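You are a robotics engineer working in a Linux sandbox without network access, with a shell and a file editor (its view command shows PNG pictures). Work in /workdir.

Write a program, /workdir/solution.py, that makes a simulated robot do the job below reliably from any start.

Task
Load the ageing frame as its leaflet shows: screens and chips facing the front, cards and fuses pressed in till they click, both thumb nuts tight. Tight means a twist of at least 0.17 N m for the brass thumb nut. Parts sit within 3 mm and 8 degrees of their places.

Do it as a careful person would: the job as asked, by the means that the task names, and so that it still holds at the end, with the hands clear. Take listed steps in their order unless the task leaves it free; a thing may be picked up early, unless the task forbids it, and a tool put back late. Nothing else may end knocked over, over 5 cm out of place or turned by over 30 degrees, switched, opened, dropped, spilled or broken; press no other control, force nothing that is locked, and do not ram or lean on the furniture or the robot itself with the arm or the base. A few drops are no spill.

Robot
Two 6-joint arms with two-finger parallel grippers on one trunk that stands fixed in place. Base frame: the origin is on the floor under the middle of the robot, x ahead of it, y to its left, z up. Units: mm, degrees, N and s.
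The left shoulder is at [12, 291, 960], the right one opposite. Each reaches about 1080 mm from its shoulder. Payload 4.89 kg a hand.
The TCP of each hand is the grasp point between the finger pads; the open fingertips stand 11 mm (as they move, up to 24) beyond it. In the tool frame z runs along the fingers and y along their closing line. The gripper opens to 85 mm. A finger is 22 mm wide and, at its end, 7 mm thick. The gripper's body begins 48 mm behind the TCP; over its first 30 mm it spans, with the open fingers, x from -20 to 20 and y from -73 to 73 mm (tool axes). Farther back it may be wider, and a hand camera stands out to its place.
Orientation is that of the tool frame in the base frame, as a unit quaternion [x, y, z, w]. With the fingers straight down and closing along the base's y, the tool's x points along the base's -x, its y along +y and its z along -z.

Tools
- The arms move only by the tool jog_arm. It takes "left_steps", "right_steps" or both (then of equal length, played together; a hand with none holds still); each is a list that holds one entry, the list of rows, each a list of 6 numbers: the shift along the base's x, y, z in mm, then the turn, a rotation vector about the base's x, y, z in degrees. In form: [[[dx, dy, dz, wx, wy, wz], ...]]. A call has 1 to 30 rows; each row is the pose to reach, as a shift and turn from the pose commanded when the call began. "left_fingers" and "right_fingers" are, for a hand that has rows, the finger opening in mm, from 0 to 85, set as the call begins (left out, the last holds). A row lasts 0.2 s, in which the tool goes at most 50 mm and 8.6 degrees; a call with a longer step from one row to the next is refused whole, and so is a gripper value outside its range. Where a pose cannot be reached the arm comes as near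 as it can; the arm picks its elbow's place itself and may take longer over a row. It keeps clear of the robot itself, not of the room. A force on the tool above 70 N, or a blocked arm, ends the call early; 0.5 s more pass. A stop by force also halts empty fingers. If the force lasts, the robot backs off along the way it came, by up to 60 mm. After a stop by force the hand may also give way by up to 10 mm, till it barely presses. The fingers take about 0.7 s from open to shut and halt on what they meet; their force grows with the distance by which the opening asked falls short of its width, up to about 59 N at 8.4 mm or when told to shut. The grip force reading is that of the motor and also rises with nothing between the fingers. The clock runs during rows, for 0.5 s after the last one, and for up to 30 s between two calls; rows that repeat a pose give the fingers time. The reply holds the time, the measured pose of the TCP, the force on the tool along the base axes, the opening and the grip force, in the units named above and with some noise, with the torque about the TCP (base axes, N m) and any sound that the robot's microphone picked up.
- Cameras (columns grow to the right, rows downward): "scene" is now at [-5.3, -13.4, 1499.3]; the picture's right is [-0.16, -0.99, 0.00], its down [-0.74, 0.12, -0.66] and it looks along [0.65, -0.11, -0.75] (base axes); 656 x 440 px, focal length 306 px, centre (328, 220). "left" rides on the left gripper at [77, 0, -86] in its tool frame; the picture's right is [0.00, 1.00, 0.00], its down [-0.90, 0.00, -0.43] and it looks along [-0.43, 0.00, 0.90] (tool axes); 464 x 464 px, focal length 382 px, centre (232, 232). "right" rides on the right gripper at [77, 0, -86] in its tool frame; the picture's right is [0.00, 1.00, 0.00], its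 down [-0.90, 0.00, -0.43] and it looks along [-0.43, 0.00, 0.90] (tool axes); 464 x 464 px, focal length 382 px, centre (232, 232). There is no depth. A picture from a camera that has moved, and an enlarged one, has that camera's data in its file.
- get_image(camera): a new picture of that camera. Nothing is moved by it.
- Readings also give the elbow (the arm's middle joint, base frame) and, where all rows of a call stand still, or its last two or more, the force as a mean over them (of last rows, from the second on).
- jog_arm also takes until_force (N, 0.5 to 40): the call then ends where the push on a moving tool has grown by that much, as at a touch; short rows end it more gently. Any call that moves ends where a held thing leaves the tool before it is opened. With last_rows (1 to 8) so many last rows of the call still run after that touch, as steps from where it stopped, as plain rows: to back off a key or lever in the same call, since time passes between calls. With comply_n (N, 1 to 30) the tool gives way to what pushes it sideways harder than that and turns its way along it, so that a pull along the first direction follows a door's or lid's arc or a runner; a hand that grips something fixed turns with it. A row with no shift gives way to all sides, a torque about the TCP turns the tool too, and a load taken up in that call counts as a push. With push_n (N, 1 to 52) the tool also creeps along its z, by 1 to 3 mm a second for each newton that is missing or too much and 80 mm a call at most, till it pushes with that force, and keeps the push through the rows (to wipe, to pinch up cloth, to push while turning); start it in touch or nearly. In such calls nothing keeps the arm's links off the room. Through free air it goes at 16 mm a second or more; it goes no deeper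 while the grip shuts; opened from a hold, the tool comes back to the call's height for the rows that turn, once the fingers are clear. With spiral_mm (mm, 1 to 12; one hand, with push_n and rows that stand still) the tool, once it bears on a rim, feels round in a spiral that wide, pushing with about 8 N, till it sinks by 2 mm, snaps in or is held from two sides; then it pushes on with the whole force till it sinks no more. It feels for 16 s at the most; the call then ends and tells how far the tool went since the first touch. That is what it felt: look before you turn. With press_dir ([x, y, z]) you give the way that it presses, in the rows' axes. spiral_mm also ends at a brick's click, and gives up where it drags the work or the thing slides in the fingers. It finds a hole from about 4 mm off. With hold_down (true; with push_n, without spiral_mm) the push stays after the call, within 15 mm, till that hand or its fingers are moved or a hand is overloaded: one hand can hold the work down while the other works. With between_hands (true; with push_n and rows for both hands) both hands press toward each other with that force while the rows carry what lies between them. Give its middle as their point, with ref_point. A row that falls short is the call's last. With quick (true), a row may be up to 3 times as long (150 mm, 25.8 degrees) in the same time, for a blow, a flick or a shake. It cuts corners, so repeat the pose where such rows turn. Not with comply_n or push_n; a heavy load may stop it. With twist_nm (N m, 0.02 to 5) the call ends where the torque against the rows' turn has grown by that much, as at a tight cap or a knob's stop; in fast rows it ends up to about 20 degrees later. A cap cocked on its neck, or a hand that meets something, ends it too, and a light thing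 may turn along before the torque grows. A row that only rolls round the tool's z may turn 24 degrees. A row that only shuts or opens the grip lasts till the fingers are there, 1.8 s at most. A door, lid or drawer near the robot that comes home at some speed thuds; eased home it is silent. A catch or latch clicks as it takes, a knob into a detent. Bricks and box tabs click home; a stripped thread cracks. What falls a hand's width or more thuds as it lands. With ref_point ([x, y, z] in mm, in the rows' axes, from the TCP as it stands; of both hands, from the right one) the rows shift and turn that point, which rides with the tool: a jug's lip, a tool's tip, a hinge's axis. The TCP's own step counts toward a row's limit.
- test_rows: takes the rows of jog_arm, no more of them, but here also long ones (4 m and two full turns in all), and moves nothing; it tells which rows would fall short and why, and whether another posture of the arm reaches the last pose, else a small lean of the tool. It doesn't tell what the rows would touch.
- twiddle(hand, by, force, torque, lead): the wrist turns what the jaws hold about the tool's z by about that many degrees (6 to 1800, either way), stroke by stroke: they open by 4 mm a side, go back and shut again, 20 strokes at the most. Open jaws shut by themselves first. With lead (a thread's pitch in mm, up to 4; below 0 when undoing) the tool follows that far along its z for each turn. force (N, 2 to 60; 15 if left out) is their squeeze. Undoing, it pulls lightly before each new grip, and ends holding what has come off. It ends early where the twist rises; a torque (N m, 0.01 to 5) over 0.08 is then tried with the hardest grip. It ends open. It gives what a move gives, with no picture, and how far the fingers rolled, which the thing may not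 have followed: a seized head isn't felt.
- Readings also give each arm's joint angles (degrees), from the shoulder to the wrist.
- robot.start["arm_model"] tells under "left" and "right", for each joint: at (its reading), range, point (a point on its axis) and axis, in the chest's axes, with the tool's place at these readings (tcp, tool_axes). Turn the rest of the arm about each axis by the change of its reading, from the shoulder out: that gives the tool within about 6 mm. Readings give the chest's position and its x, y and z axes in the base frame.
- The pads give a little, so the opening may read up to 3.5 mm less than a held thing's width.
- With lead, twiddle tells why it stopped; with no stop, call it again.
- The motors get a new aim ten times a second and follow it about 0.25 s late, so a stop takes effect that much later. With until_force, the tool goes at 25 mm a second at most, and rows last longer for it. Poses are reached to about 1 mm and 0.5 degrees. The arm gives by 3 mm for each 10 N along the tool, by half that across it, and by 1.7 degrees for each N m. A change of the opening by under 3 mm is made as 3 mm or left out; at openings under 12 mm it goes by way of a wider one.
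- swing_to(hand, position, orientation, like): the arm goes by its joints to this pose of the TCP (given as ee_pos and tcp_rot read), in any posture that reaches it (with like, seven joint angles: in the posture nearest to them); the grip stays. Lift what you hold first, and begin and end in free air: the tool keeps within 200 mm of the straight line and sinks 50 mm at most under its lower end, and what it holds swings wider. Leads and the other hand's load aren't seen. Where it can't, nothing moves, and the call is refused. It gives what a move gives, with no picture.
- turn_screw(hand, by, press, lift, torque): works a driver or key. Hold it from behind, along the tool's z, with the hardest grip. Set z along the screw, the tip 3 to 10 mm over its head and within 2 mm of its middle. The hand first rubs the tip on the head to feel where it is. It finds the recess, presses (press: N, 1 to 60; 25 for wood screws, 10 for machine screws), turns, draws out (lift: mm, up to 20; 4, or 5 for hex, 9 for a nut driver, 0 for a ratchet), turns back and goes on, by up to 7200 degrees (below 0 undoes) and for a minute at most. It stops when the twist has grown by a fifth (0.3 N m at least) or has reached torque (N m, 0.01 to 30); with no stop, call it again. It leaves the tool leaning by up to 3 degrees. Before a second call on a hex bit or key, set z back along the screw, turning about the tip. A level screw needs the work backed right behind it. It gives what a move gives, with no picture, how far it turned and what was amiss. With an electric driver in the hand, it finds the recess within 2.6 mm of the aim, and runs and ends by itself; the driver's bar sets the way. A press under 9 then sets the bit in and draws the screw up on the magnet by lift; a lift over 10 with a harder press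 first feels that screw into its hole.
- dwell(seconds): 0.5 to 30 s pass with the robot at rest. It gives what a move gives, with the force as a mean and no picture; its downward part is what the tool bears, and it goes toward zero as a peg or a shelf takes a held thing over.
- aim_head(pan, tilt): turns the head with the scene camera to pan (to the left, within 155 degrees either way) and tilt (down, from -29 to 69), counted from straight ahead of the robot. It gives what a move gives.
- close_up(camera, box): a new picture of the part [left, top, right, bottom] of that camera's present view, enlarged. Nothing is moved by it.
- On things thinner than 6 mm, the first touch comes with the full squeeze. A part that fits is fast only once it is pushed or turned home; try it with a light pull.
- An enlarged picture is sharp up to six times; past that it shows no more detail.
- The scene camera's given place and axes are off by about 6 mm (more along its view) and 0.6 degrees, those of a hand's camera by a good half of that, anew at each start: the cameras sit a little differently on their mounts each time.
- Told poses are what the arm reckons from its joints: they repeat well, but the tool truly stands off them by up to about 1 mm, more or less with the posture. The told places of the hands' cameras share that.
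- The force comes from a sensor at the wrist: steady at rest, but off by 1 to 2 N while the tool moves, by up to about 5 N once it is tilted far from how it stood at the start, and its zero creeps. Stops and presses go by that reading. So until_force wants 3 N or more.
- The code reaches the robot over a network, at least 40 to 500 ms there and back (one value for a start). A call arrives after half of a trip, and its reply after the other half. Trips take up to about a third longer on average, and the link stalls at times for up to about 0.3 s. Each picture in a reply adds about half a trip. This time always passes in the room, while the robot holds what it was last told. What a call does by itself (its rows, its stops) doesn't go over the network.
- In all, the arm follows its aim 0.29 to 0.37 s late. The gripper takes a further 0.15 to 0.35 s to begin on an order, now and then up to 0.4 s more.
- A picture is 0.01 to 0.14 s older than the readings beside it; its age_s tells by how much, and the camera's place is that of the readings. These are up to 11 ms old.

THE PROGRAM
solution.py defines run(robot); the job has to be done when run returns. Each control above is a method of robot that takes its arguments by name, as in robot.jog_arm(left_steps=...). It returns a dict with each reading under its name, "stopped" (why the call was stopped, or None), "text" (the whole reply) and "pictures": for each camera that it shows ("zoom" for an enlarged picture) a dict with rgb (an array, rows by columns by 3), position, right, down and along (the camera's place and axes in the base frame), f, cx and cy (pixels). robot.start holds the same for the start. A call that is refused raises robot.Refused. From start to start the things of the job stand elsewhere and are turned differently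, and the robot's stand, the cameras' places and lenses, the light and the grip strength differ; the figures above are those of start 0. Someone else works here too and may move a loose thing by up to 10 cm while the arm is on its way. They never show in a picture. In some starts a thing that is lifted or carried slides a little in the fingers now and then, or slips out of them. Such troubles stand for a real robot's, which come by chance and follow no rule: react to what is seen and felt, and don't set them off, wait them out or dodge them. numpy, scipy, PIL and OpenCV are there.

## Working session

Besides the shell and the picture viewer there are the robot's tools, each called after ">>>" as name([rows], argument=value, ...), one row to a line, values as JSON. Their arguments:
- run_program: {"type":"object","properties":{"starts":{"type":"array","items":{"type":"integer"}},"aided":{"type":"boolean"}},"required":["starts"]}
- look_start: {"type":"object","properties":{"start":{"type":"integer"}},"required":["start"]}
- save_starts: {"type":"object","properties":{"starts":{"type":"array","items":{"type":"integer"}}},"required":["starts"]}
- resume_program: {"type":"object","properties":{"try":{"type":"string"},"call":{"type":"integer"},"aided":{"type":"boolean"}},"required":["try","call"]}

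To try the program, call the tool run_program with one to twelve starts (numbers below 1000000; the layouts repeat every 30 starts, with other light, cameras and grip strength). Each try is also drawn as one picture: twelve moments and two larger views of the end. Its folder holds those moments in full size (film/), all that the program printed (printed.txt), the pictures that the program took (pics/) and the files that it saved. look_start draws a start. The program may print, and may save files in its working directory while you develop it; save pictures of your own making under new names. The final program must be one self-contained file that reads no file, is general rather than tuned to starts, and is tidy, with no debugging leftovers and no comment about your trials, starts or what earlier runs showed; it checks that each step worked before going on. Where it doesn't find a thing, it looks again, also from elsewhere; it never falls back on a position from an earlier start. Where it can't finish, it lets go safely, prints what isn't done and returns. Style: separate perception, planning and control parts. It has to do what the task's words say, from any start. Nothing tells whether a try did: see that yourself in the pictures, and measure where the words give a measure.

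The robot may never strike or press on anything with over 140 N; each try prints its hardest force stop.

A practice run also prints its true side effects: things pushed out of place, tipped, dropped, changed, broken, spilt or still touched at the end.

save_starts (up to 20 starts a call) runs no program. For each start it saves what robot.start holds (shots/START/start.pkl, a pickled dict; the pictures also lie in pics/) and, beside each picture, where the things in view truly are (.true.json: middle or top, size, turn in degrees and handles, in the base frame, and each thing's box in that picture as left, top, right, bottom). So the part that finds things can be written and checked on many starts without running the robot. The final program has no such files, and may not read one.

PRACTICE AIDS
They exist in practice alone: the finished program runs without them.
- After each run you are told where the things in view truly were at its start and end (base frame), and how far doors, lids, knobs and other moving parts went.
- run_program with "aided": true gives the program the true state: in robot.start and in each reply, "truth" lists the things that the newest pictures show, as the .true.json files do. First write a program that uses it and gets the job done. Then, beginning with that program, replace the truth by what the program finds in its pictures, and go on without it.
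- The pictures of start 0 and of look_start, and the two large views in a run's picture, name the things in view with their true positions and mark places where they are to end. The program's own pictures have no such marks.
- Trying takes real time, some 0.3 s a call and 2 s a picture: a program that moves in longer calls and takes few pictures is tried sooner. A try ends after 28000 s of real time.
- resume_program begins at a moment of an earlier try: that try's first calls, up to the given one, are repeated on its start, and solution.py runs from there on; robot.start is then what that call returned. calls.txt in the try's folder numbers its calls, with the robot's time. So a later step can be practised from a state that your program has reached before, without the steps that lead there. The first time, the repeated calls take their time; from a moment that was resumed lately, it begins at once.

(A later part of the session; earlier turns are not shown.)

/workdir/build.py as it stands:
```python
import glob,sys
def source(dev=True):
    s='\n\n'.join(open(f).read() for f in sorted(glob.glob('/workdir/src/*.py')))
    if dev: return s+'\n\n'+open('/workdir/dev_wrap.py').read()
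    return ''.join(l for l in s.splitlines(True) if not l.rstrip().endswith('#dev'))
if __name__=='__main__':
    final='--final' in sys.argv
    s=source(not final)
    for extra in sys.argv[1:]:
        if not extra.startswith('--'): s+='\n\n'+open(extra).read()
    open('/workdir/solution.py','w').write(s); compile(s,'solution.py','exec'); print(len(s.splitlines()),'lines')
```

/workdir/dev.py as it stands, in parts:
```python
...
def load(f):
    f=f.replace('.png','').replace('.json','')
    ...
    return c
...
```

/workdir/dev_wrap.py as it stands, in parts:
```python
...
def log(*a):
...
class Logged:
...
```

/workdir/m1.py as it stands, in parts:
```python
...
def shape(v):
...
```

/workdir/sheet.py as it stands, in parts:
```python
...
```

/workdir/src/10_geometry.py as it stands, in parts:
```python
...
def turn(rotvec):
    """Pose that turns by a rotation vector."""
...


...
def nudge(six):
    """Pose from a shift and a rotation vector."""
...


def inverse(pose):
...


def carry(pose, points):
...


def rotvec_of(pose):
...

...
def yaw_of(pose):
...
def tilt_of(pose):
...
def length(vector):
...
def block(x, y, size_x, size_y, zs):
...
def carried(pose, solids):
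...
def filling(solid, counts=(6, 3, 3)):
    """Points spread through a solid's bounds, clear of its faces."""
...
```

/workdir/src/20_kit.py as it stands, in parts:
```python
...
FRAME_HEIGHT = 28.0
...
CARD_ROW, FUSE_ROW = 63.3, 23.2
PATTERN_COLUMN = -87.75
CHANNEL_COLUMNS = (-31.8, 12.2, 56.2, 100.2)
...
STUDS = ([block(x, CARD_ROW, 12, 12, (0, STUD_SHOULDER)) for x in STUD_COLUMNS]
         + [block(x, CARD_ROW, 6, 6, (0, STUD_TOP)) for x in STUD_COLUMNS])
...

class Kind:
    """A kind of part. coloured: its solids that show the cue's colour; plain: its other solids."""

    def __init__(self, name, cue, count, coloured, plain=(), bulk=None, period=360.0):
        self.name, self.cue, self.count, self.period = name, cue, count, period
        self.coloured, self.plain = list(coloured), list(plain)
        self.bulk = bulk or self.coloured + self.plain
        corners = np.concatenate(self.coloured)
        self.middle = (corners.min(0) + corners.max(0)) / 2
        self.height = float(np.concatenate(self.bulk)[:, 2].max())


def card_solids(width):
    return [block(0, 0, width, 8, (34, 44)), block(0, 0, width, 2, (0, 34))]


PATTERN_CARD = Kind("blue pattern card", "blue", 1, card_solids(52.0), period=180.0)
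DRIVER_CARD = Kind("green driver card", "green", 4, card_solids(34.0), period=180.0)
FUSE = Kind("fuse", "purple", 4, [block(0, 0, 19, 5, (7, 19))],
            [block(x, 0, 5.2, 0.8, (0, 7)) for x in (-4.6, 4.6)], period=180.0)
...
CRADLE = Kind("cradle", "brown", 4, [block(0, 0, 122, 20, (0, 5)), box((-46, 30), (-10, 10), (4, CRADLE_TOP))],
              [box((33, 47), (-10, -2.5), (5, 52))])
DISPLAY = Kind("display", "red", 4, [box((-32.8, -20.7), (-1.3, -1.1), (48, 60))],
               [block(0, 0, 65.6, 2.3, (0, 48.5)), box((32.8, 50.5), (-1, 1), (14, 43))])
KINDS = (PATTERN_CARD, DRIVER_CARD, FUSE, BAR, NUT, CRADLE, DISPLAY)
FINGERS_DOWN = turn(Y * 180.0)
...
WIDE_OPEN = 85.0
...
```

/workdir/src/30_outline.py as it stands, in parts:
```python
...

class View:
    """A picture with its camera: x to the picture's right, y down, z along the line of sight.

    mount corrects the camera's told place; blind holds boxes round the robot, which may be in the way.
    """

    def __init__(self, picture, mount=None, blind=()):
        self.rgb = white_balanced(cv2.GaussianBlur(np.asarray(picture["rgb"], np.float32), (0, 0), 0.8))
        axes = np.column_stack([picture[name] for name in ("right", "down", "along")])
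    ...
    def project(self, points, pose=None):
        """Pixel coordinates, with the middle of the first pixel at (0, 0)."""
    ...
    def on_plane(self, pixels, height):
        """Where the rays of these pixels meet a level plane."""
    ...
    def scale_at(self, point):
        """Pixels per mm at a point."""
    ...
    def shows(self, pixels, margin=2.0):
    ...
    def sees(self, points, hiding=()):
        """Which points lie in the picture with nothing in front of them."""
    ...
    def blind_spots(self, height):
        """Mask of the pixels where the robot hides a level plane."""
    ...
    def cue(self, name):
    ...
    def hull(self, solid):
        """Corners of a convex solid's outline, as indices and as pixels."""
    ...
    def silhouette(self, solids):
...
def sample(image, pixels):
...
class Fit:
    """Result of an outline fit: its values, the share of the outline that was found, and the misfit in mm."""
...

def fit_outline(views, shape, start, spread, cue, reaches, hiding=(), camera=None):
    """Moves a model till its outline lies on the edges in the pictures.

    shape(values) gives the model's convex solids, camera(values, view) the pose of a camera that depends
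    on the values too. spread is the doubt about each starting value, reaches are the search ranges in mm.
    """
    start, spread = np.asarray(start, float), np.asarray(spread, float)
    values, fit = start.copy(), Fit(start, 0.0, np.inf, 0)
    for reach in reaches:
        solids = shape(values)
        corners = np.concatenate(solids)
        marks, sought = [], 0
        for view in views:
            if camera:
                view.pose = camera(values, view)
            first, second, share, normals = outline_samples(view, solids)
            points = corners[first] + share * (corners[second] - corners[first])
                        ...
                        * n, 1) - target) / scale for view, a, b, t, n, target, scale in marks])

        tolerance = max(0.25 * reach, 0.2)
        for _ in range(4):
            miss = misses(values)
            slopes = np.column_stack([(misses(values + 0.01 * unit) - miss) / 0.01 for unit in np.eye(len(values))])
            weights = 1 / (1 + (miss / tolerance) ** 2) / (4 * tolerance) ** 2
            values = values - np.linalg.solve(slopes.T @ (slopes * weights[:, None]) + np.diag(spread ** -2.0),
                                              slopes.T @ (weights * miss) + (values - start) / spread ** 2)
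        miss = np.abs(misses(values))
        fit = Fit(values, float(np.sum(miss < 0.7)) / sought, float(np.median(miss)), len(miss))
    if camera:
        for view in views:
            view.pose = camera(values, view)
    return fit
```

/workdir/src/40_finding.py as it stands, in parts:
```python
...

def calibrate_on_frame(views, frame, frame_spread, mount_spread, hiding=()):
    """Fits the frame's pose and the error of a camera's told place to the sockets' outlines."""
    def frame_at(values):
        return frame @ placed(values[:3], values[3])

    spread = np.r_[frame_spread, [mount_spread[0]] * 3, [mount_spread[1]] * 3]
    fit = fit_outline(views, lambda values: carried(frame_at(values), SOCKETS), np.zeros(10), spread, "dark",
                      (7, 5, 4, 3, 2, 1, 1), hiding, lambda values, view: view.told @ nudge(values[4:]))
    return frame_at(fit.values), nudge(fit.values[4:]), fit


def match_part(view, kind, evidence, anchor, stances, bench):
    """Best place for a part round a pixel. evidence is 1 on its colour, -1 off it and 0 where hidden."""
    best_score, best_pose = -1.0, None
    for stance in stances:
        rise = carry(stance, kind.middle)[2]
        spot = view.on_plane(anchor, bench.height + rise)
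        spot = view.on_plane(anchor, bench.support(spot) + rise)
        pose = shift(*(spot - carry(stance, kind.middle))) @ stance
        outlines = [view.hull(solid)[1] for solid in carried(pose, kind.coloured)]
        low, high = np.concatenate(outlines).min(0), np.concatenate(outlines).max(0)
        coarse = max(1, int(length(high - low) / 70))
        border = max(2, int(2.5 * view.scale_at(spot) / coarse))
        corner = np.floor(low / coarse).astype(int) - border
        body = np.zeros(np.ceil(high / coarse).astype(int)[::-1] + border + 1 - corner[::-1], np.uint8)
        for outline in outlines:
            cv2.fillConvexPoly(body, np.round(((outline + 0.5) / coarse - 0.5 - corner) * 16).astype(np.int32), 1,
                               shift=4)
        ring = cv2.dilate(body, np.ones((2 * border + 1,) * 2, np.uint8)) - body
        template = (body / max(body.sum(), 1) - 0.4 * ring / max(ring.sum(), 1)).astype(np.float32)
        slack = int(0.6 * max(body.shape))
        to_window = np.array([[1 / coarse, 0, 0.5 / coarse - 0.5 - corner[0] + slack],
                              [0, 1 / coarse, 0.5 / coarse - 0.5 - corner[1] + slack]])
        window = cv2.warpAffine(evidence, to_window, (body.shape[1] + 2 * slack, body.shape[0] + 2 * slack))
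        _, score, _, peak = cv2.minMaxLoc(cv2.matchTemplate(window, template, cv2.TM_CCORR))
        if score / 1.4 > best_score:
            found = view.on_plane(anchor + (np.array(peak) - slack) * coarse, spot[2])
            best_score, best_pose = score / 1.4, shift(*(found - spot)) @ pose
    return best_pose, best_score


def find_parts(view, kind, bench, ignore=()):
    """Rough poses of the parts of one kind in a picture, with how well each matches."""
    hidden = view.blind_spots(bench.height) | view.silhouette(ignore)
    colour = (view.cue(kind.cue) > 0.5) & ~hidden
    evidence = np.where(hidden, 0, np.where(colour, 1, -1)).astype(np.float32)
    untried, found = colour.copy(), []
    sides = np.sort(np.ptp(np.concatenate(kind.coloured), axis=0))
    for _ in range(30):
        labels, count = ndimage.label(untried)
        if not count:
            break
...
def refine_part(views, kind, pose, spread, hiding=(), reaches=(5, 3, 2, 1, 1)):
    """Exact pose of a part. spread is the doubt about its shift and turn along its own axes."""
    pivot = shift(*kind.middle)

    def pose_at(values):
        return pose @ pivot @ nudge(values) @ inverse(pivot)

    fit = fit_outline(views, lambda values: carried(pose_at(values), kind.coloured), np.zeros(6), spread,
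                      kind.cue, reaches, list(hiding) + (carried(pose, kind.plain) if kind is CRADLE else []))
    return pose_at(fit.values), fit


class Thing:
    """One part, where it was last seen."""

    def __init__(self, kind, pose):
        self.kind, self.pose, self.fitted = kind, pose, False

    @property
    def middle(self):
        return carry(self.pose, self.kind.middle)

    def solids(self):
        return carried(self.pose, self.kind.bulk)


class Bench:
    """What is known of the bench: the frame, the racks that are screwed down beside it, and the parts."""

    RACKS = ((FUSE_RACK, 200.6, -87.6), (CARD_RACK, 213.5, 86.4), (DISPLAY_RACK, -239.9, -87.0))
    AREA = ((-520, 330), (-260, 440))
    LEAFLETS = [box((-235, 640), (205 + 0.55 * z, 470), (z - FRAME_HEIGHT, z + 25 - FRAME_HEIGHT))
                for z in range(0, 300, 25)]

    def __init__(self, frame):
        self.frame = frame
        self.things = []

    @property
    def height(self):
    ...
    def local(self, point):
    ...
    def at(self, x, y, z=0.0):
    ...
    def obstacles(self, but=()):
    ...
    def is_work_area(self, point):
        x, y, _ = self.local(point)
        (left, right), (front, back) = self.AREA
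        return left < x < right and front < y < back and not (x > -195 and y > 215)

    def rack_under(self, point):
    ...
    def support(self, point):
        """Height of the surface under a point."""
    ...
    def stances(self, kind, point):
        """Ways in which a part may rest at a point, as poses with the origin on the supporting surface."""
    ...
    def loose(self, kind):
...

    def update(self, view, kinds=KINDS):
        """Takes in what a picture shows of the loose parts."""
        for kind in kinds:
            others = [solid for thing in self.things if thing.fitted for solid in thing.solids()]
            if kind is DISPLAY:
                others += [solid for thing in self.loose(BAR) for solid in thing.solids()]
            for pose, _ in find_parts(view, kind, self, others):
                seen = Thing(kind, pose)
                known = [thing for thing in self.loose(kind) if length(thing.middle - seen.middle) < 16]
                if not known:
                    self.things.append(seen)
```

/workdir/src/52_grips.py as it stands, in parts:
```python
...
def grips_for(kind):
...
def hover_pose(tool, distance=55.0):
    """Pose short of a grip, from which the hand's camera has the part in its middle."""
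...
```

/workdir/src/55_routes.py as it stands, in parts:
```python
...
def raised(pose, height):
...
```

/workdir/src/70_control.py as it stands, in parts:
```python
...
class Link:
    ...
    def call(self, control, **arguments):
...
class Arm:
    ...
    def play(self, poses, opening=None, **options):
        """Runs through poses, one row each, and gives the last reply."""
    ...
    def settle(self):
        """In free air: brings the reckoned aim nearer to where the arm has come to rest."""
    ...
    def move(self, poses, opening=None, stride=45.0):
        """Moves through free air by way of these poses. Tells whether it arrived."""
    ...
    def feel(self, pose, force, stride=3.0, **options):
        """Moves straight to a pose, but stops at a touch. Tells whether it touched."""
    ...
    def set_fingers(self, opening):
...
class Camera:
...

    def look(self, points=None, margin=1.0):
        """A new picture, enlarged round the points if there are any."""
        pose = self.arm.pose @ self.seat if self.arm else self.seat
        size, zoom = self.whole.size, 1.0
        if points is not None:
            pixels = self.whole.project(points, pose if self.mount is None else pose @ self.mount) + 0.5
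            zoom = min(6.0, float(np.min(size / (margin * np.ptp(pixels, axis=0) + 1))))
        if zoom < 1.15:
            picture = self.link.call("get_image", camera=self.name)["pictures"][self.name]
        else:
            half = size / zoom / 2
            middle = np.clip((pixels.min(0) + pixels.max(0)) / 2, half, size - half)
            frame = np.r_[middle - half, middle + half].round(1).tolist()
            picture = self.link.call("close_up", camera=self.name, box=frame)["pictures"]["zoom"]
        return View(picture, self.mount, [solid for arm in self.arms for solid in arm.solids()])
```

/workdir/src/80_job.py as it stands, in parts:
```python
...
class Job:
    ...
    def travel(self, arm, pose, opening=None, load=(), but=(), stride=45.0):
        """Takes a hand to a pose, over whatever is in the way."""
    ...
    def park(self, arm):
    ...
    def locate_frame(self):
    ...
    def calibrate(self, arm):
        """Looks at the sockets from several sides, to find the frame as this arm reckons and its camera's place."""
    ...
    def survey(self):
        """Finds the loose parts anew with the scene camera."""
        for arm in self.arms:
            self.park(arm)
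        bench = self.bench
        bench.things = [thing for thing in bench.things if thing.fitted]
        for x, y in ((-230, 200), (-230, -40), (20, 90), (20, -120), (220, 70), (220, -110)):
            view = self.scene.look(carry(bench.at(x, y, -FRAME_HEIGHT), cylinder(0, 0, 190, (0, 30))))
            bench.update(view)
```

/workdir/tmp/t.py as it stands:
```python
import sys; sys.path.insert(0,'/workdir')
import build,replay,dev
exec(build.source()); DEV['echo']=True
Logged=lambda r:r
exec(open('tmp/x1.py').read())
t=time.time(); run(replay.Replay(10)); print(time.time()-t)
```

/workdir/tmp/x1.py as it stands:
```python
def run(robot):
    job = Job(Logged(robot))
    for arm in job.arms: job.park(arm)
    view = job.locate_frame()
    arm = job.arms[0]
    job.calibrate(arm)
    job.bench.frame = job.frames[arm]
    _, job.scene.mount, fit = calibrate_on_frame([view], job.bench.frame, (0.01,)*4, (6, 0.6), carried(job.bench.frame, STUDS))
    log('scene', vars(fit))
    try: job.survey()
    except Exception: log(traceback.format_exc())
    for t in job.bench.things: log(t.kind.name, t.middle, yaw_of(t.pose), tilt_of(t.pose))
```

```bash
cd /workdir; python3 - <<'E'
s=open('/workdir/src/30_outline.py').read()
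s=s.replace("def fit_outline(views, shape, start, spread, cue, reaches, hiding=(), camera=None):","def fit_outline(views, shape, spread, cue, reaches, hiding=(), camera=None, start=None):")
s=s.replace("spread is the doubt about each starting value, reaches are the search ranges in mm.","spread is how far each value may lie from 0, reaches are the search ranges in mm.")
s=s.replace('''    start, spread = np.asarray(start, float), np.asarray(spread, float)
    values, fit = start.copy(), Fit(start, 0.0, np.inf, 0)
''','''    spread = np.asarray(spread, float)
    values, fit = np.zeros(len(spread)) if start is None else start, None
''')
s=s.replace("(values - start) / spread ** 2","values / spread ** 2")
open('/workdir/src/30_outline.py','w').write(s)
s=open('/workdir/src/40_finding.py').read()
s=s.replace('''def calibrate_on_frame(views, frame, frame_spread, mount_spread, hiding=()):''','''def calibrate_on_frame(views, frame, frame_spread, mount_spread, hiding, mount_shift=(0, 0, 0)):''')
s=s.replace('''SOCKETS), np.zeros(10), spread, "dark",
                      (7, 5, 4, 3, 2, 1, 1), hiding, lambda values, view: view.told @ nudge(values[4:]))''','''SOCKETS), spread, "dark",
                      (7, 5, 4, 3, 2, 1, 1), hiding, lambda values, view: view.told @ nudge(values[4:]),
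                      np.r_[np.zeros(4), mount_shift, np.zeros(3)])''')
s=s.replace("kind.coloured), np.zeros(6), spread,","kind.coloured), spread,")
open('/workdir/src/40_finding.py','w').write(s)
s=open('/workdir/tmp/x1.py').read()
s=s.replace('''    job.bench.frame = job.frames[arm]
''','''    moved = (job.frames[arm] - job.bench.frame)[:3, 3] @ view.told[:3, :3]
    job.bench.frame = job.frames[arm]
''').replace("carried(job.bench.frame, STUDS))","carried(job.bench.frame, STUDS), moved)")
open('/workdir/tmp/x1.py','w').write(s)
E
python3 tmp/t.py | grep -v travel; python3 sheet.py tmp/a.png 3 560 runs/010_start0/pics/0{17,18,19,20,21,22}_zoom.png
```

```text
[0 0s] frame [ 675.97 -168.32  768.  ] -45.00 0.88
[0 0s] frame [ 677.03 -169.38  768.  ] -45.00 0.83
[0 0s] frame by hand [ 684.45 -185.29  768.  ] -45.00 0.73
[0 0s] calibrated right [ 683.82 -184.97  767.42] -44.94 {values:[-0.68 -0.23 -0.58  0.06  2.31 -0.06  3.34  0.13  0.01 -0.03], support:0.96, misfit:0.10, count:1347}
[0 0s] scene {values:[-0.    0.   -0.   -0.    4.81  1.3  -1.84  0.28  0.49 -0.19], support:1.00, misfit:0.06, count:212}
[0 0s] clamp bar [772.96 -92.36 743.42] -44.94 0.00
[0 0s] cradle [668.67 185.94 747.42] 93.06 0.00
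[0 0s] cradle [563.32  56.89 747.42] -44.94 0.00
[0 0s] cradle [642.14  97.92 747.42] -44.94 0.00
[0 0s] display [629.55  13.14 793.42] -44.94 0.00
[0 0s] display [468.55 -23.91 797.42] -44.94 0.00
[0 0s] display [444.92 -48.02 797.42] -44.94 0.00
[0 0s] display [420.53 -71.79 797.42] -44.94 0.00
[0 0s] thumb nut [ 608.16 -329.33  748.42] 0.00 0.00
[0 0s] cradle [ 517.12 -243.74  747.42] -20.94 0.00
[0 0s] display [396.55 -96.12 797.42] -44.94 0.00
[0 0s] blue pattern card [ 894.89 -274.66  765.42] -44.94 0.00
[0 0s] fuse [ 801.15 -352.9   757.42] -44.94 0.00
[0 0s] fuse [ 694.97 -391.1   741.92] -20.94 90.00
[0 0s] fuse [ 778.94 -464.28  741.92] 3.06 90.00
[0 0s] fuse [ 754.99 -384.6   745.92] -32.94 90.00
[0 0s] thumb nut [ 662.69 -353.73  748.42] 0.00 0.00
7.581154108047485
```

View /workdir/tmp/a.png

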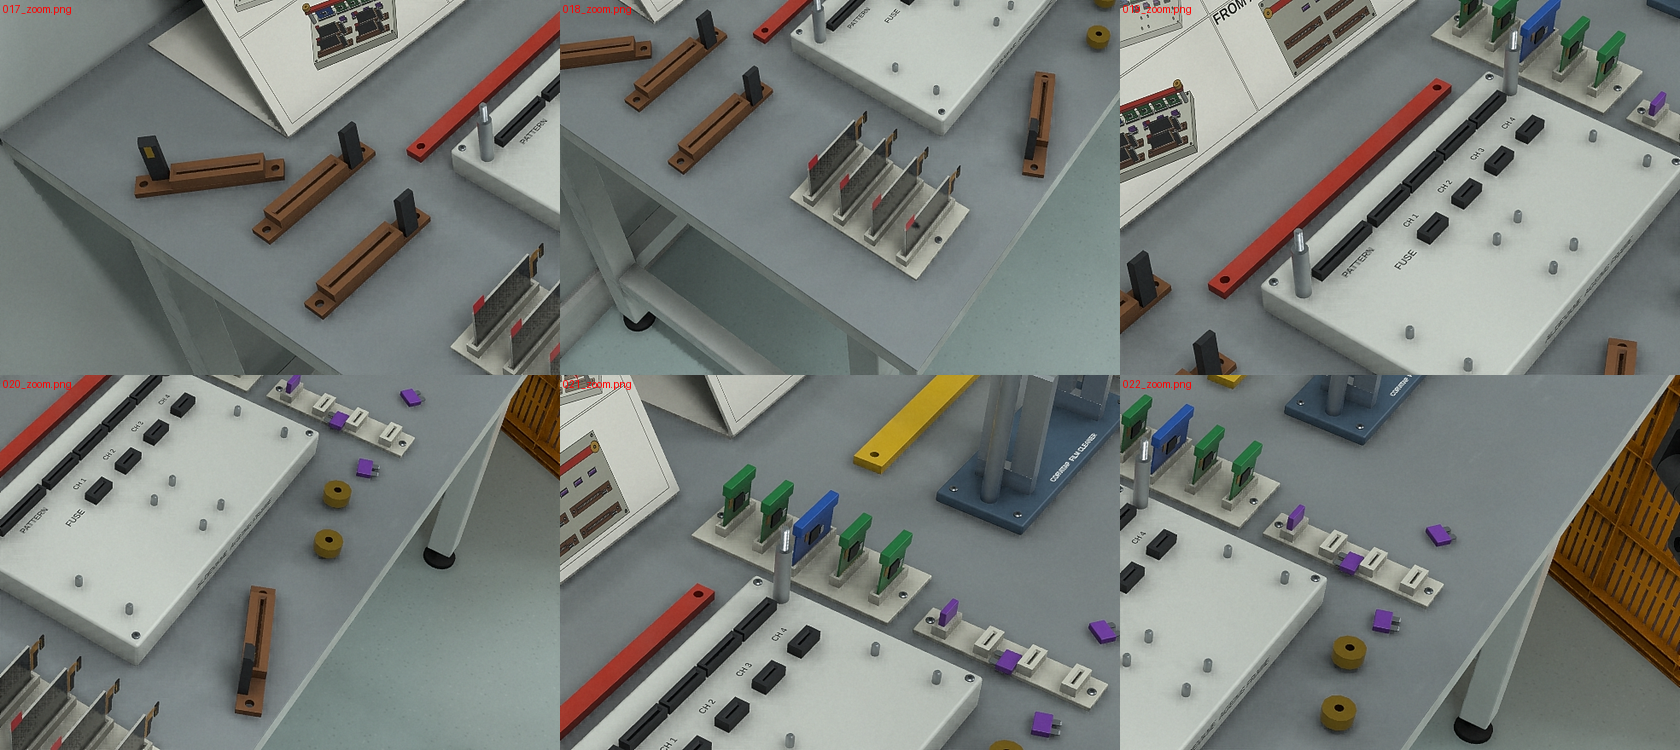

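```bash
cd /workdir; python3 - <<'E'
s=open('src/20_kit.py').read()
a=s.index('class Kind:'); b=s.index('def card_solids')
s=s[:a]+'''class Kind:
    """A kind of part.

    coloured holds its solids in the cue's colour, of which the first few (badge) show nothing else;
    plain holds its other solids.
    """

    def __init__(self, name, cue, count, coloured, plain=(), badge=None, bulk=None, period=360.0):
        self.name, self.cue, self.count, self.period = name, cue, count, period
        self.coloured, self.plain = list(coloured), list(plain)
        self.badge = self.coloured[:badge]
        self.bulk = bulk or self.coloured + self.plain
        self.spots = np.concatenate([filling(solid) for solid in self.badge])
        self.middle = (self.spots.min(0) + self.spots.max(0)) / 2
        self.height = float(np.concatenate(self.bulk)[:, 2].max())


'''+s[b:]
s=s.replace("card_solids(52.0), period","card_solids(52.0), badge=1, period").replace("card_solids(34.0), period","card_solids(34.0), badge=1, period")
open('src/20_kit.py','w').write(s)

s=open('src/40_finding.py').read()
a=s.index('def match_part'); b=s.index('class Thing:')
s=s[:a]+'''def match_part(view, kind, evidence, anchor, stances, bench):
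    """Best place for a part round a pixel. evidence is 1 on its colour, -1 off it and 0 where hidden."""
    best_score, best_pose = -1.0, None
    for stance in stances:
        rise = carry(stance, kind.middle)[2]
        spot = view.on_plane(anchor, bench.height + rise)
        spot = view.on_plane(anchor, bench.support(spot) + rise)
        pose = shift(*(spot - carry(stance, kind.middle))) @ stance
        outlines = [view.hull(solid)[1] for solid in carried(pose, kind.coloured)]
        low, high = np.concatenate(outlines).min(0), np.concatenate(outlines).max(0)
        coarse = max(1, int(length(high - low) / 70))
        border = max(2, int(2.5 * view.scale_at(spot) / coarse))
        corner = np.floor(low / coarse).astype(int) - border
        body = np.zeros(np.ceil(high / coarse).astype(int)[::-1] + border + 1 - corner[::-1], np.uint8)
        for k, outline in enumerate(outlines):
            cv2.fillConvexPoly(body, np.round(((outline + 0.5) / coarse - 0.5 - corner) * 16).astype(np.int32), 1,
                               shift=4)
            if k < len(kind.badge):
                badge = body.copy()
        ring = cv2.dilate(body, np.ones((2 * border + 1,) * 2, np.uint8)) - body
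        template = (badge / max(badge.sum(), 1) - 0.4 * ring / max(ring.sum(), 1)).astype(np.float32)
        slack = int(0.6 * max(body.shape))
        to_window = np.array([[1 / coarse, 0, 0.5 / coarse - 0.5 - corner[0] + slack],
                              [0, 1 / coarse, 0.5 / coarse - 0.5 - corner[1] + slack]])
        window = cv2.warpAffine(evidence, to_window, (body.shape[1] + 2 * slack, body.shape[0] + 2 * slack))
        _, score, _, peak = cv2.minMaxLoc(cv2.matchTemplate(window, template, cv2.TM_CCORR))
        if score / 1.4 > best_score:
            found = view.on_plane(anchor + (np.array(peak) - slack) * coarse, spot[2])
            best_score, best_pose = score / 1.4, shift(*(found - spot)) @ pose
    return best_pose, best_score


def find_parts(view, kind, bench, known):
    """Rough poses of the parts of one kind that a picture shows besides the known solids, with their scores."""
    hidden = view.blind_spots(bench.height) | ndimage.binary_dilation(view.silhouette(known), iterations=2)
    colour = (view.cue(kind.cue) > 0.5) & ~hidden
    evidence = np.where(hidden, 0, np.where(colour, 1, -1)).astype(np.float32)
    sides = np.sort(np.ptp(np.concatenate(kind.badge), axis=0))
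    face = sides[2] * sides[1]
    labels = ndimage.label(colour)[0]
    blobs = [np.argwhere(labels[window] == k + 1)[:, ::-1] + (window[1].start, window[0].start)
             for k, window in enumerate(ndimage.find_objects(labels))]
    found = []
    for pixels in sorted(blobs, key=len, reverse=True)[:40]:
        for _ in range(kind.count):
            pixels = pixels[evidence[pixels[:, 1], pixels[:, 0]] > 0]
            if len(pixels) < 10:
                break
            anchor = pixels[np.argmin(np.linalg.norm(pixels - pixels.mean(0), axis=1))].astype(float)
            spot = view.on_plane(anchor, bench.height + kind.middle[2])
            area = len(pixels) / view.scale_at(spot) ** 2
            if not 0.15 * face < area < 16 * face or not bench.is_work_area(spot):
                break
            pose, score = match_part(view, kind, evidence, anchor, bench.stances(kind, spot), bench)
            if score < 0.5:
                break
            found.append((pose, score))
            evidence[cv2.dilate(view.silhouette(carried(pose, kind.coloured)).astype(np.uint8), np.ones((3, 3))) > 0] = 0
    return found


def refine_part(views, kind, pose, spread, hiding=(), reaches=(5, 3, 2, 1, 1)):
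    """Exact pose of a part. spread is the doubt about its shift and turn along its own axes."""
    pivot = shift(*kind.middle)

    def pose_at(values):
        return pose @ pivot @ nudge(values) @ inverse(pivot)

    fit = fit_outline(views, lambda values: carried(pose_at(values), kind.coloured), spread, kind.cue, reaches,
                      list(hiding) + (carried(pose, kind.plain) if kind is CRADLE else []))
    return pose_at(fit.values), fit


def brightness(view, points):
    seen = view.sees(points)
    return float(np.median(sample(view.cue("light"), view.project(points[seen])))) if seen.any() else np.nan


def facing(view, kind, pose):
    """How well a picture shows what tells a part's ends apart: a cradle's dark post, a fuse's two blades."""
    levels = [brightness(view, carry(pose, filling(solid))) for solid in kind.plain]
    if kind is CRADLE:
        return -levels[0]
    between = brightness(view, carry(pose, filling(block(0, 0, 2, 0.8, (0, 6)))))
    beyond = [brightness(view, carry(pose @ shift(z=-8), filling(solid))) for solid in kind.plain]
    return min(abs(level - between) + abs(level - other) for level, other in zip(levels, beyond))


def resting_pose(views, kind, rough, hiding):
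    """Exact pose of a part that rests somewhere, with its ends told apart."""
    upright = tilt_of(rough) < 45
    spread = (5, 5, 0.2, 0.2, 0.2, 6) if upright else (5, 0.5, 5, 3, 8, 3)
    if kind in (PATTERN_CARD, DRIVER_CARD, DISPLAY) and upright:
        spread = (5, 5, 0.2, 2.5, 0.5, 1.5)
    options = [rough]
    if kind is CRADLE:
        options.append(rough @ turn(Z * 180))
    if kind is FUSE and not upright:
        options.append(rough @ shift(*kind.middle) @ turn(Y * 180) @ shift(*-kind.middle))
    fits = [refine_part(views, kind, option, spread, hiding) for option in options]
    if len(fits) > 1:
        lead = np.nansum([facing(view, kind, fits[1][0]) - facing(view, kind, fits[0][0]) for view in views])
        if lead + fits[1][1].support - fits[0][1].support > 0:
            return fits[1]
    return fits[0]


'''+s[b:]
a=s.index('    def update(self, view')
s=s[:a]+'''    def agreement(self, view, thing):
        """What share of a part is in sight, and on what share of that its colour shows."""
        points = carry(thing.pose, thing.kind.spots)
        seen = view.sees(points, self.obstacles([thing]))
        shown = sample(view.cue(thing.kind.cue), view.project(points[seen])) > 0.4
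        return float(seen.mean()), float(shown.sum() / max(len(shown), 1))

    def update(self, view):
        """Takes in what a picture shows of the loose parts: drops those that are gone, and adds new ones."""
        for kind in KINDS:
            for thing in self.loose(kind):
                in_sight, shown = self.agreement(view, thing)
                if in_sight > 0.3 and shown < 0.5:
                    log('gone', kind.name, thing.middle, in_sight, shown)  #dev
                    self.things.remove(thing)
            known = [solid for thing in self.things if thing.kind.cue == kind.cue
                     for solid in carried(thing.pose, thing.kind.coloured)]
            for rough, score in find_parts(view, kind, self, known):
                pose, fit = resting_pose([view], kind, rough, self.obstacles())
                thing = Thing(kind, pose if fit.support > 0.3 else rough, score)
                log('found', kind.name, thing.middle, yaw_of(pose), tilt_of(pose), 'score', score, fit.support, fit.misfit)  #dev
                self.things.append(thing)
'''
s=s.replace('''    def __init__(self, kind, pose):
        self.kind, self.pose, self.fitted = kind, pose, False''','''    def __init__(self, kind, pose, score=1.0):
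        self.kind, self.pose, self.score, self.fitted = kind, pose, score, False''')
open('src/40_finding.py','w').write(s)

s=open('src/70_control.py').read()
a=s.index('    def look(self, points')
s=s[:a]+'''    def look(self, points=None, margin=1.0, tiles=1):
        """A new picture. With points it is enlarged round them, and may be put together from tiles x tiles."""
        pose = self.arm.pose @ self.seat if self.arm else self.seat
        size, zoom = self.whole.size, 1.0
        if points is not None:
            pixels = self.whole.project(points, pose if self.mount is None else pose @ self.mount) + 0.5
            zoom = min(6.0 / tiles, float(np.min(size / (margin * np.ptp(pixels, axis=0) + 1))))
        if zoom * tiles < 1.15:
            picture = self.link.call("get_image", camera=self.name)["pictures"][self.name]
        else:
            extent = size / max(zoom, 1.0)
            corner = np.clip((pixels.min(0) + pixels.max(0) - extent) / 2, 0, size - extent)
            boxes = [np.r_[corner + extent * cell / tiles, corner + extent * np.add(cell, 1) / tiles]
                     for cell in itertools.product(range(tiles), repeat=2)]
            picture = stitched([self.link.call("close_up", camera=self.name, box=each.round(3).tolist())
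                                ["pictures"]["zoom"] for each in boxes])
        return View(picture, self.mount, [solid for arm in self.arms for solid in arm.solids()])
'''
open('src/70_control.py','w').write(s)

s=open('src/30_outline.py').read()
s=s.replace('''class View:''','''def stitched(pictures):
    """One picture from enlarged parts of a camera's view; the first is the top left, the last the bottom right."""
    first, last = pictures[0], pictures[-1]
    size = np.round(np.add(np.shape(last["rgb"])[1::-1], (first["cx"] - last["cx"], first["cy"] - last["cy"])))
    rgb = np.zeros((int(size[1]), int(size[0]), 3), np.uint8)
    for part in pictures:
        grow = first["f"] / part["f"]
        onto = np.array([[grow, 0, first["cx"] - 0.5 - grow * (part["cx"] - 0.5)],
                         [0, grow, first["cy"] - 0.5 - grow * (part["cy"] - 0.5)]])
        left, top = np.maximum(np.round(onto[:, 2]), 0).astype(int)
        rgb[top:, left:] = cv2.warpAffine(np.asarray(part["rgb"], np.uint8), onto, rgb.shape[1::-1],
                                          borderMode=cv2.BORDER_REPLICATE)[top:, left:]
    return dict(first, rgb=rgb)


class View:''')
open('src/30_outline.py','w').write(s)

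s=open('src/80_job.py').read()
a=s.index('        for x, y in ((-230, 200)')
s=s[:a]+'''        view = self.scene.look(carry(bench.at(0, 0, -FRAME_HEIGHT), bench.AREA), tiles=2)
        bench.update(view)
        return view
'''
open('src/80_job.py','w').write(s)
s=open('src/40_finding.py').read()
s=s.replace('''    AREA = ((-520, 330), (-260, 440))
''','''    AREA = np.array([(-430, -240, 0), (340, -240, 0), (340, 215, 0), (-195, 215, 0), (-195, 440, 0), (-430, 440, 0)])
''')
s=s.replace('''        x, y, _ = self.local(point)
        (left, right), (front, back) = self.AREA
        return left < x < right and front < y < back and not (x > -195 and y > 215)
''','''        return cv2.pointPolygonTest(self.AREA[:, :2].astype(np.float32), tuple(self.local(point)[:2]), False) > 0
''')
open('src/40_finding.py','w').write(s)
E
cat >> tmp/x1.py <<'E'
    print('done')
E
python3 build.py tmp/x1.py
```

```text
1164 lines
```

>>> run_program(starts=[0], aided=true)

```text
start 0: the program ran to its end; ended at 28 s after 17 calls; force stops 0; side effects: none; picture: runs/011_start0/film.png
truly, at the start (base frame, mm): brown module cradle middle [517.0, -243.0, 766.0], turned 160.0 degrees; burn-in display middle [423.0, -120.0, 774.0], turned -45.0 degrees; brown module cradle middle [563.0, 57.0, 766.0], turned -47.0 degrees; burn-in display middle [447.0, -96.0, 774.0], turned -45.0 degrees; brown module cradle middle [671.0, 185.0, 766.0], turned 90.0 degrees; burn-in display middle [471.0, -72.0, 774.0], turned -45.0 degrees; brown module cradle middle [643.0, 98.0, 766.0], turned -47.0 degrees; burn-in display middle [495.0, -48.0, 774.0], turned -45.0 degrees; red clamp bar middle [767.0, -87.0, 744.0], turned -46.0 degrees; purple blade fuse middle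 [693.0, -394.0, 743.0], turned 154.0 degrees; green driver card middle [848.0, -323.0, 766.0], turned -45.0 degrees; purple blade fuse middle [779.0, -467.0, 743.0], turned -172.0 degrees; green driver card middle [872.0, -299.0, 766.0], turned -45.0 degrees; purple blade fuse middle [757.0, -383.0, 747.0], turned -42.0 degrees; green driver card middle [920.0, -251.0, 766.0], turned -45.0 degrees; purple blade fuse middle [800.0, -353.0, 755.0], turned -45.0 degrees
truly, at the end (base frame, mm): brown module cradle middle [517.0, -243.0, 766.0], turned 160.0 degrees; burn-in display middle [423.0, -120.0, 774.0], turned -45.0 degrees; brown module cradle middle [563.0, 57.0, 766.0], turned -47.0 degrees; burn-in display middle [447.0, -96.0, 774.0], turned -45.0 degrees; brown module cradle middle [671.0, 185.0, 766.0], turned 90.0 degrees; burn-in display middle [471.0, -72.0, 774.0], turned -45.0 degrees; brown module cradle middle [643.0, 98.0, 766.0], turned -47.0 degrees; burn-in display middle [495.0, -48.0, 774.0], turned -45.0 degrees; red clamp bar middle [767.0, -87.0, 744.0], turned -46.0 degrees; purple blade fuse middle [693.0, -394.0, 743.0], turned 154.0 degrees; green driver card middle [848.0, -323.0, 766.0], turned -45.0 degrees; purple blade fuse middle [779.0, -467.0, 743.0], turned -172.0 degrees; green driver card middle [872.0, -299.0, 766.0], turned -45.0 degrees; purple blade fuse middle [757.0, -383.0, 747.0], turned -42.0 degrees; green driver card middle [920.0, -251.0, 766.0], turned -45.0 degrees; purple blade fuse middle [800.0, -353.0, 755.0], turned -45.0 degrees
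done
```

```bash
cd /workdir; grep -v 'travel\|>' runs/011_start0/log.txt | cut -c1-200; cat runs/011_start0/calls.txt | tail -3; python3 -c "
import json,glob
for f in sorted(glob.glob('runs/011_start0/pics/*zoom.json')): 
    j=json.load(open(f)); print(f[-13:],j['f'],j['cx'],j['cy'])"
```

```text
[3 5s] frame [ 675.97 -168.22  768.  ] -45.00 0.88
[4 5s] frame [ 677.03 -169.28  768.  ] -45.00 0.83
[12 20s] frame by hand [ 684.45 -185.19  768.  ] -45.00 0.73
[12 20s] calibrated right [ 683.62 -185.03  767.2 ] -45.08 {values:[-0.71 -0.47 -0.8  -0.08  2.71  0.4   3.43  0.32 -0.04  0.11], support:0.95, misfit:0.10, count:1343}
[12 20s] scene {values:[-0.    0.   -0.   -0.    4.01  1.21 -1.85  0.27  0.53 -0.07], support:1.00, misfit:0.05, count:211}
[17 26s] found blue pattern card [ 891.94 -274.46  782.2 ] -44.69 0.97 score 0.87 0.72 0.21
[17 26s] found green driver card [ 916.5  -250.92  782.2 ] -44.78 1.01 score 0.83 0.72 0.27
[17 26s] found green driver card [ 940.13 -226.58  782.2 ] -44.71 1.09 score 0.82 0.72 0.19
[17 26s] found green driver card [ 844.25 -322.73  782.19] -44.74 1.46 score 0.77 0.74 0.27
[17 26s] found green driver card [ 868.76 -299.04  782.19] -44.96 1.16 score 0.78 0.70 0.26
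[17 26s] found fuse [ 694.28 -391.22  741.69] 156.09 89.92 score 0.80 0.94 0.13
[17 26s] found fuse [ 777.61 -463.95  741.69] -173.47 89.90 score 0.84 1.00 0.20
[17 26s] found fuse [ 753.76 -384.97  745.69] 143.35 89.83 score 0.82 0.92 0.14
[17 26s] found fuse [ 799.   -352.86  757.19] -44.51 0.00 score 0.68 1.00 0.19
[17 26s] found clamp bar [766.47 -86.95 743.18] -45.58 0.07 score 0.78 0.99 0.18
[17 26s] found thumb nut [ 607.52 -328.95  748.2 ] 0.01 0.00 score 0.91 0.77 0.17
[17 26s] found thumb nut [ 661.72 -353.79  748.2 ] -0.10 0.00 score 0.89 0.86 0.12
[17 26s] found cradle [670.5  185.83 746.32] 90.09 0.01 score 0.81 0.99 0.09
[17 26s] found cradle [562.55  57.62 746.32] -47.07 0.01 score 0.71 0.99 0.08
[17 26s] found cradle [642.16  98.54 746.32] -46.96 0.01 score 0.74 1.00 0.08
[17 26s] found cradle [ 516.32 -243.35  746.32] 159.35 0.04 score 0.62 0.82 0.18
[17 26s] found display [469.03 -23.39 797.2 ] -45.11 0.32 score 0.92 0.92 0.09
[17 26s] found display [445.04 -47.55 797.2 ] -45.12 0.09 score 0.93 0.92 0.08
[17 26s] found display [396.73 -95.68 797.2 ] -45.13 0.07 score 0.89 0.92 0.06
[17 26s] found display [420.81 -71.52 797.2 ] -45.14 0.16 score 0.88 0.83 0.07
[17 26s] blue pattern card [ 891.94 -274.46  782.2 ] -44.69 0.97
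[17 26s] green driver card [ 916.5  -250.92  782.2 ] -44.78 1.01
[17 26s] green driver card [ 940.13 -226.58  782.2 ] -44.71 1.09
[17 26s] green driver card [ 844.25 -322.73  782.19] -44.74 1.46
[17 26s] green driver card [ 868.76 -299.04  782.19] -44.96 1.16
[17 26s] fuse [ 694.28 -391.22  741.69] 156.09 89.92
[17 26s] fuse [ 777.61 -463.95  741.69] -173.47 89.90
[17 26s] fuse [ 753.76 -384.97  745.69] 143.35 89.83
[17 26s] fuse [ 799.   -352.86  757.19] -44.51 0.00
[17 26s] clamp bar [766.47 -86.95 743.18] -45.58 0.07
[17 26s] thumb nut [ 607.52 -328.95  748.2 ] 0.01 0.00
[17 26s] thumb nut [ 661.72 -353.79  748.2 ] -0.10 0.00
[17 26s] cradle [670.5  185.83 746.32] 90.09 0.01
[17 26s] cradle [562.55  57.62 746.32] -47.07 0.01
[17 26s] cradle [642.16  98.54 746.32] -46.96 0.01
[17 26s] cradle [ 516.32 -243.35  746.32] 159.35 0.04
[17 26s] display [469.03 -23.39 797.2 ] -45.11 0.32
[17 26s] display [445.04 -47.55 797.2 ] -45.12 0.09
[17 26s] display [396.73 -95.68 797.2 ] -45.13 0.07
[17 26s] display [420.81 -71.52 797.2 ] -45.14 0.16
15 26.8 s close_up
16 27.1 s close_up
17 27.4 s close_up
004_zoom.json 1295.1 284.2 246.2
017_zoom.json 1209.4 775.3 307.7
018_zoom.json 1209.4 775.3 -132.3
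019_zoom.json 1209.4 119.3 307.7
020_zoom.json 1209.4 119.3 -132.3
```

```bash
cd /workdir; cat > tmp/x0.py <<'E'
def setup(robot):
    job = Job(Logged(robot))
    for arm in job.arms: job.park(arm)
    view = job.locate_frame()
    arm = job.arms[0]
    job.calibrate(arm)
    moved = (job.frames[arm] - job.bench.frame)[:3, 3] @ view.told[:3, :3]
    job.bench.frame = job.frames[arm]
    _, job.scene.mount, fit = calibrate_on_frame([view], job.bench.frame, (0.01,)*4, (6, 0.6), carried(job.bench.frame, STUDS), moved)
    job.survey()
    return job, arm
def show(job, p):
    q = inverse(job.bench.frame) @ p
    return np.r_[q[:3, 3], rotvec_of(q)]
def xpick(job, arm, thing, grip, dist=55, lift=55):
    cam = job.cameras[arm]
    job.travel(arm, hover_pose(thing.pose @ grip.pose, dist), WIDE_OPEN)
    view = cam.look(np.concatenate(thing.solids()), 1.8)
    thing.pose, fit = resting_pose([view], thing.kind, thing.pose, job.bench.obstacles([thing]))
    log('sighted', thing.kind.name, show(job, thing.pose), fit.support, fit.misfit)
    tool = thing.pose @ grip.pose
    arm.move([hover_pose(tool, 45)] * 1, grip.opening); arm.set_fingers(grip.opening)
    arm.feel(tool, 8, 5)
    arm.set_fingers(0)
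    held = inverse(arm.pose) @ thing.pose
    arm.move([raised(arm.aim, lift)], stride=20)
    return held
def xinhand(job, arm, thing, held):
    guess = arm.pose @ held
    pts = np.concatenate(carried(guess, thing.kind.bulk))
    views = [job.cameras[arm].look(pts, 2.0), job.scene.look(pts, 2.0)]
    out = []
    for vs in (views[:1], views[1:], views):
        pose, fit = refine_part(vs, thing.kind, guess, (3, 1, 3, 2, 4, 1.5), job.bench.obstacles([thing]))
        d = inverse(guess @ shift(*thing.kind.middle)) @ pose @ shift(*thing.kind.middle)
        log('in hand', d[:3, 3], rotvec_of(d), fit.support, fit.misfit, fit.count)
    return inverse(arm.pose) @ pose
E
cat > tmp/x1.py <<'E'
def run(robot):
    job, arm = setup(robot)
    b = job.bench
    # touch the frame's top
    t = b.at(0, -45, 0) @ FINGERS_DOWN @ shift(z=-24)
    job.travel(arm, raised(t, 6), 0); arm.set_fingers(0); arm.settle()
    arm.feel(raised(t, -4), 3, 0.5); log('touch', show(job, arm.pose @ shift(z=24)), arm.force)
    arm.move([raised(t, 30)])
    for kind, col in ((PATTERN_CARD, PATTERN_COLUMN), (DRIVER_CARD, CHANNEL_COLUMNS[0])):
        thing = min(b.loose(kind), key=lambda t: t.middle[0])
        grip = grips_for(kind)[0]
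        held = xpick(job, arm, thing, grip)
        goal = b.at(col, CARD_ROW, 0)
        job.travel(arm, raised(goal, 16) @ inverse(held), load=carried(held, kind.bulk), but=[thing], stride=35)
        held2 = xinhand(job, arm, thing, held)
        arm.move([raised(goal, 11) @ inverse(held)])
        arm.feel(raised(goal, -5) @ inverse(held), 4, 1.0); log('contact', show(job, arm.pose @ held), arm.force)
        for f in (10, 20, 30, 40, 50):
            r = arm.play([arm.aim] * 5, push_n=f); log('push', f, show(job, arm.pose @ held), arm.force)
            if 'click' in r['text']: break
        arm.set_fingers(grip.opening); log('open', show(job, arm.pose @ held), arm.force)
        arm.move([hover_pose(arm.aim)], stride=20)
        thing.pose = goal; thing.fitted = True
        view = job.cameras[arm].look(np.concatenate(thing.solids()), 2)
        pose, fit = refine_part([view], kind, goal, (3, 1, 3, 2, 4, 1.5), b.obstacles([thing])); log('seated', show(job, pose), fit.support)
    job.park(arm)
    log([ (t['name'], t['centre'], t['foot_top_z']) for t in job.scene.link.call('get_image', camera='scene')['truth']['things' if 0 else slice(None)] if 'card' in t['name']])
E
python3 build.py tmp/x0.py tmp/x1.py
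```

```text
1216 lines
```

>>> run_program(starts=[0], aided=true)

```text
start 0: the program ran to its end; ended at 108 s after 63 calls; force stops 0; side effects: none; picture: runs/012_start0/film.png
truly, at the start (base frame, mm): brown module cradle middle [517.0, -243.0, 766.0], turned 160.0 degrees; burn-in display middle [423.0, -120.0, 774.0], turned -45.0 degrees; brown module cradle middle [563.0, 57.0, 766.0], turned -47.0 degrees; burn-in display middle [447.0, -96.0, 774.0], turned -45.0 degrees; brown module cradle middle [671.0, 185.0, 766.0], turned 90.0 degrees; burn-in display middle [471.0, -72.0, 774.0], turned -45.0 degrees; brown module cradle middle [643.0, 98.0, 766.0], turned -47.0 degrees; burn-in display middle [495.0, -48.0, 774.0], turned -45.0 degrees; red clamp bar middle [767.0, -87.0, 744.0], turned -46.0 degrees; purple blade fuse middle [693.0, -394.0, 743.0], turned 154.0 degrees; green driver card middle [848.0, -323.0, 766.0], turned -45.0 degrees; purple blade fuse middle [779.0, -467.0, 743.0], turned -172.0 degrees; green driver card middle [872.0, -299.0, 766.0], turned -45.0 degrees; purple blade fuse middle [757.0, -383.0, 747.0], turned -42.0 degrees; green driver card middle [920.0, -251.0, 766.0], turned -45.0 degrees; purple blade fuse middle [800.0, -353.0, 755.0], turned -45.0 degrees
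truly, at the end (base frame, mm): brown module cradle middle [517.0, -243.0, 766.0], turned 160.0 degrees; burn-in display middle [423.0, -120.0, 774.0], turned -45.0 degrees; brown module cradle middle [563.0, 57.0, 766.0], turned -47.0 degrees; burn-in display middle [447.0, -96.0, 774.0], turned -45.0 degrees; brown module cradle middle [671.0, 185.0, 766.0], turned 90.0 degrees; burn-in display middle [471.0, -72.0, 774.0], turned -45.0 degrees; brown module cradle middle [643.0, 98.0, 766.0], turned -47.0 degrees; burn-in display middle [495.0, -48.0, 774.0], turned -45.0 degrees; red clamp bar middle [767.0, -87.0, 744.0], turned -46.0 degrees; purple blade fuse middle [693.0, -394.0, 743.0], turned 154.0 degrees; green driver card middle [706.0, -118.0, 790.0], turned -45.0 degrees; purple blade fuse middle [779.0, -467.0, 743.0], turned -172.0 degrees; green driver card middle [872.0, -299.0, 766.0], turned -45.0 degrees; purple blade fuse middle [757.0, -383.0, 747.0], turned -42.0 degrees; green driver card middle [920.0, -251.0, 766.0], turned -45.0 degrees; green driver card middle [944.0, -227.0, 766.0], turned -45.0 degrees
```

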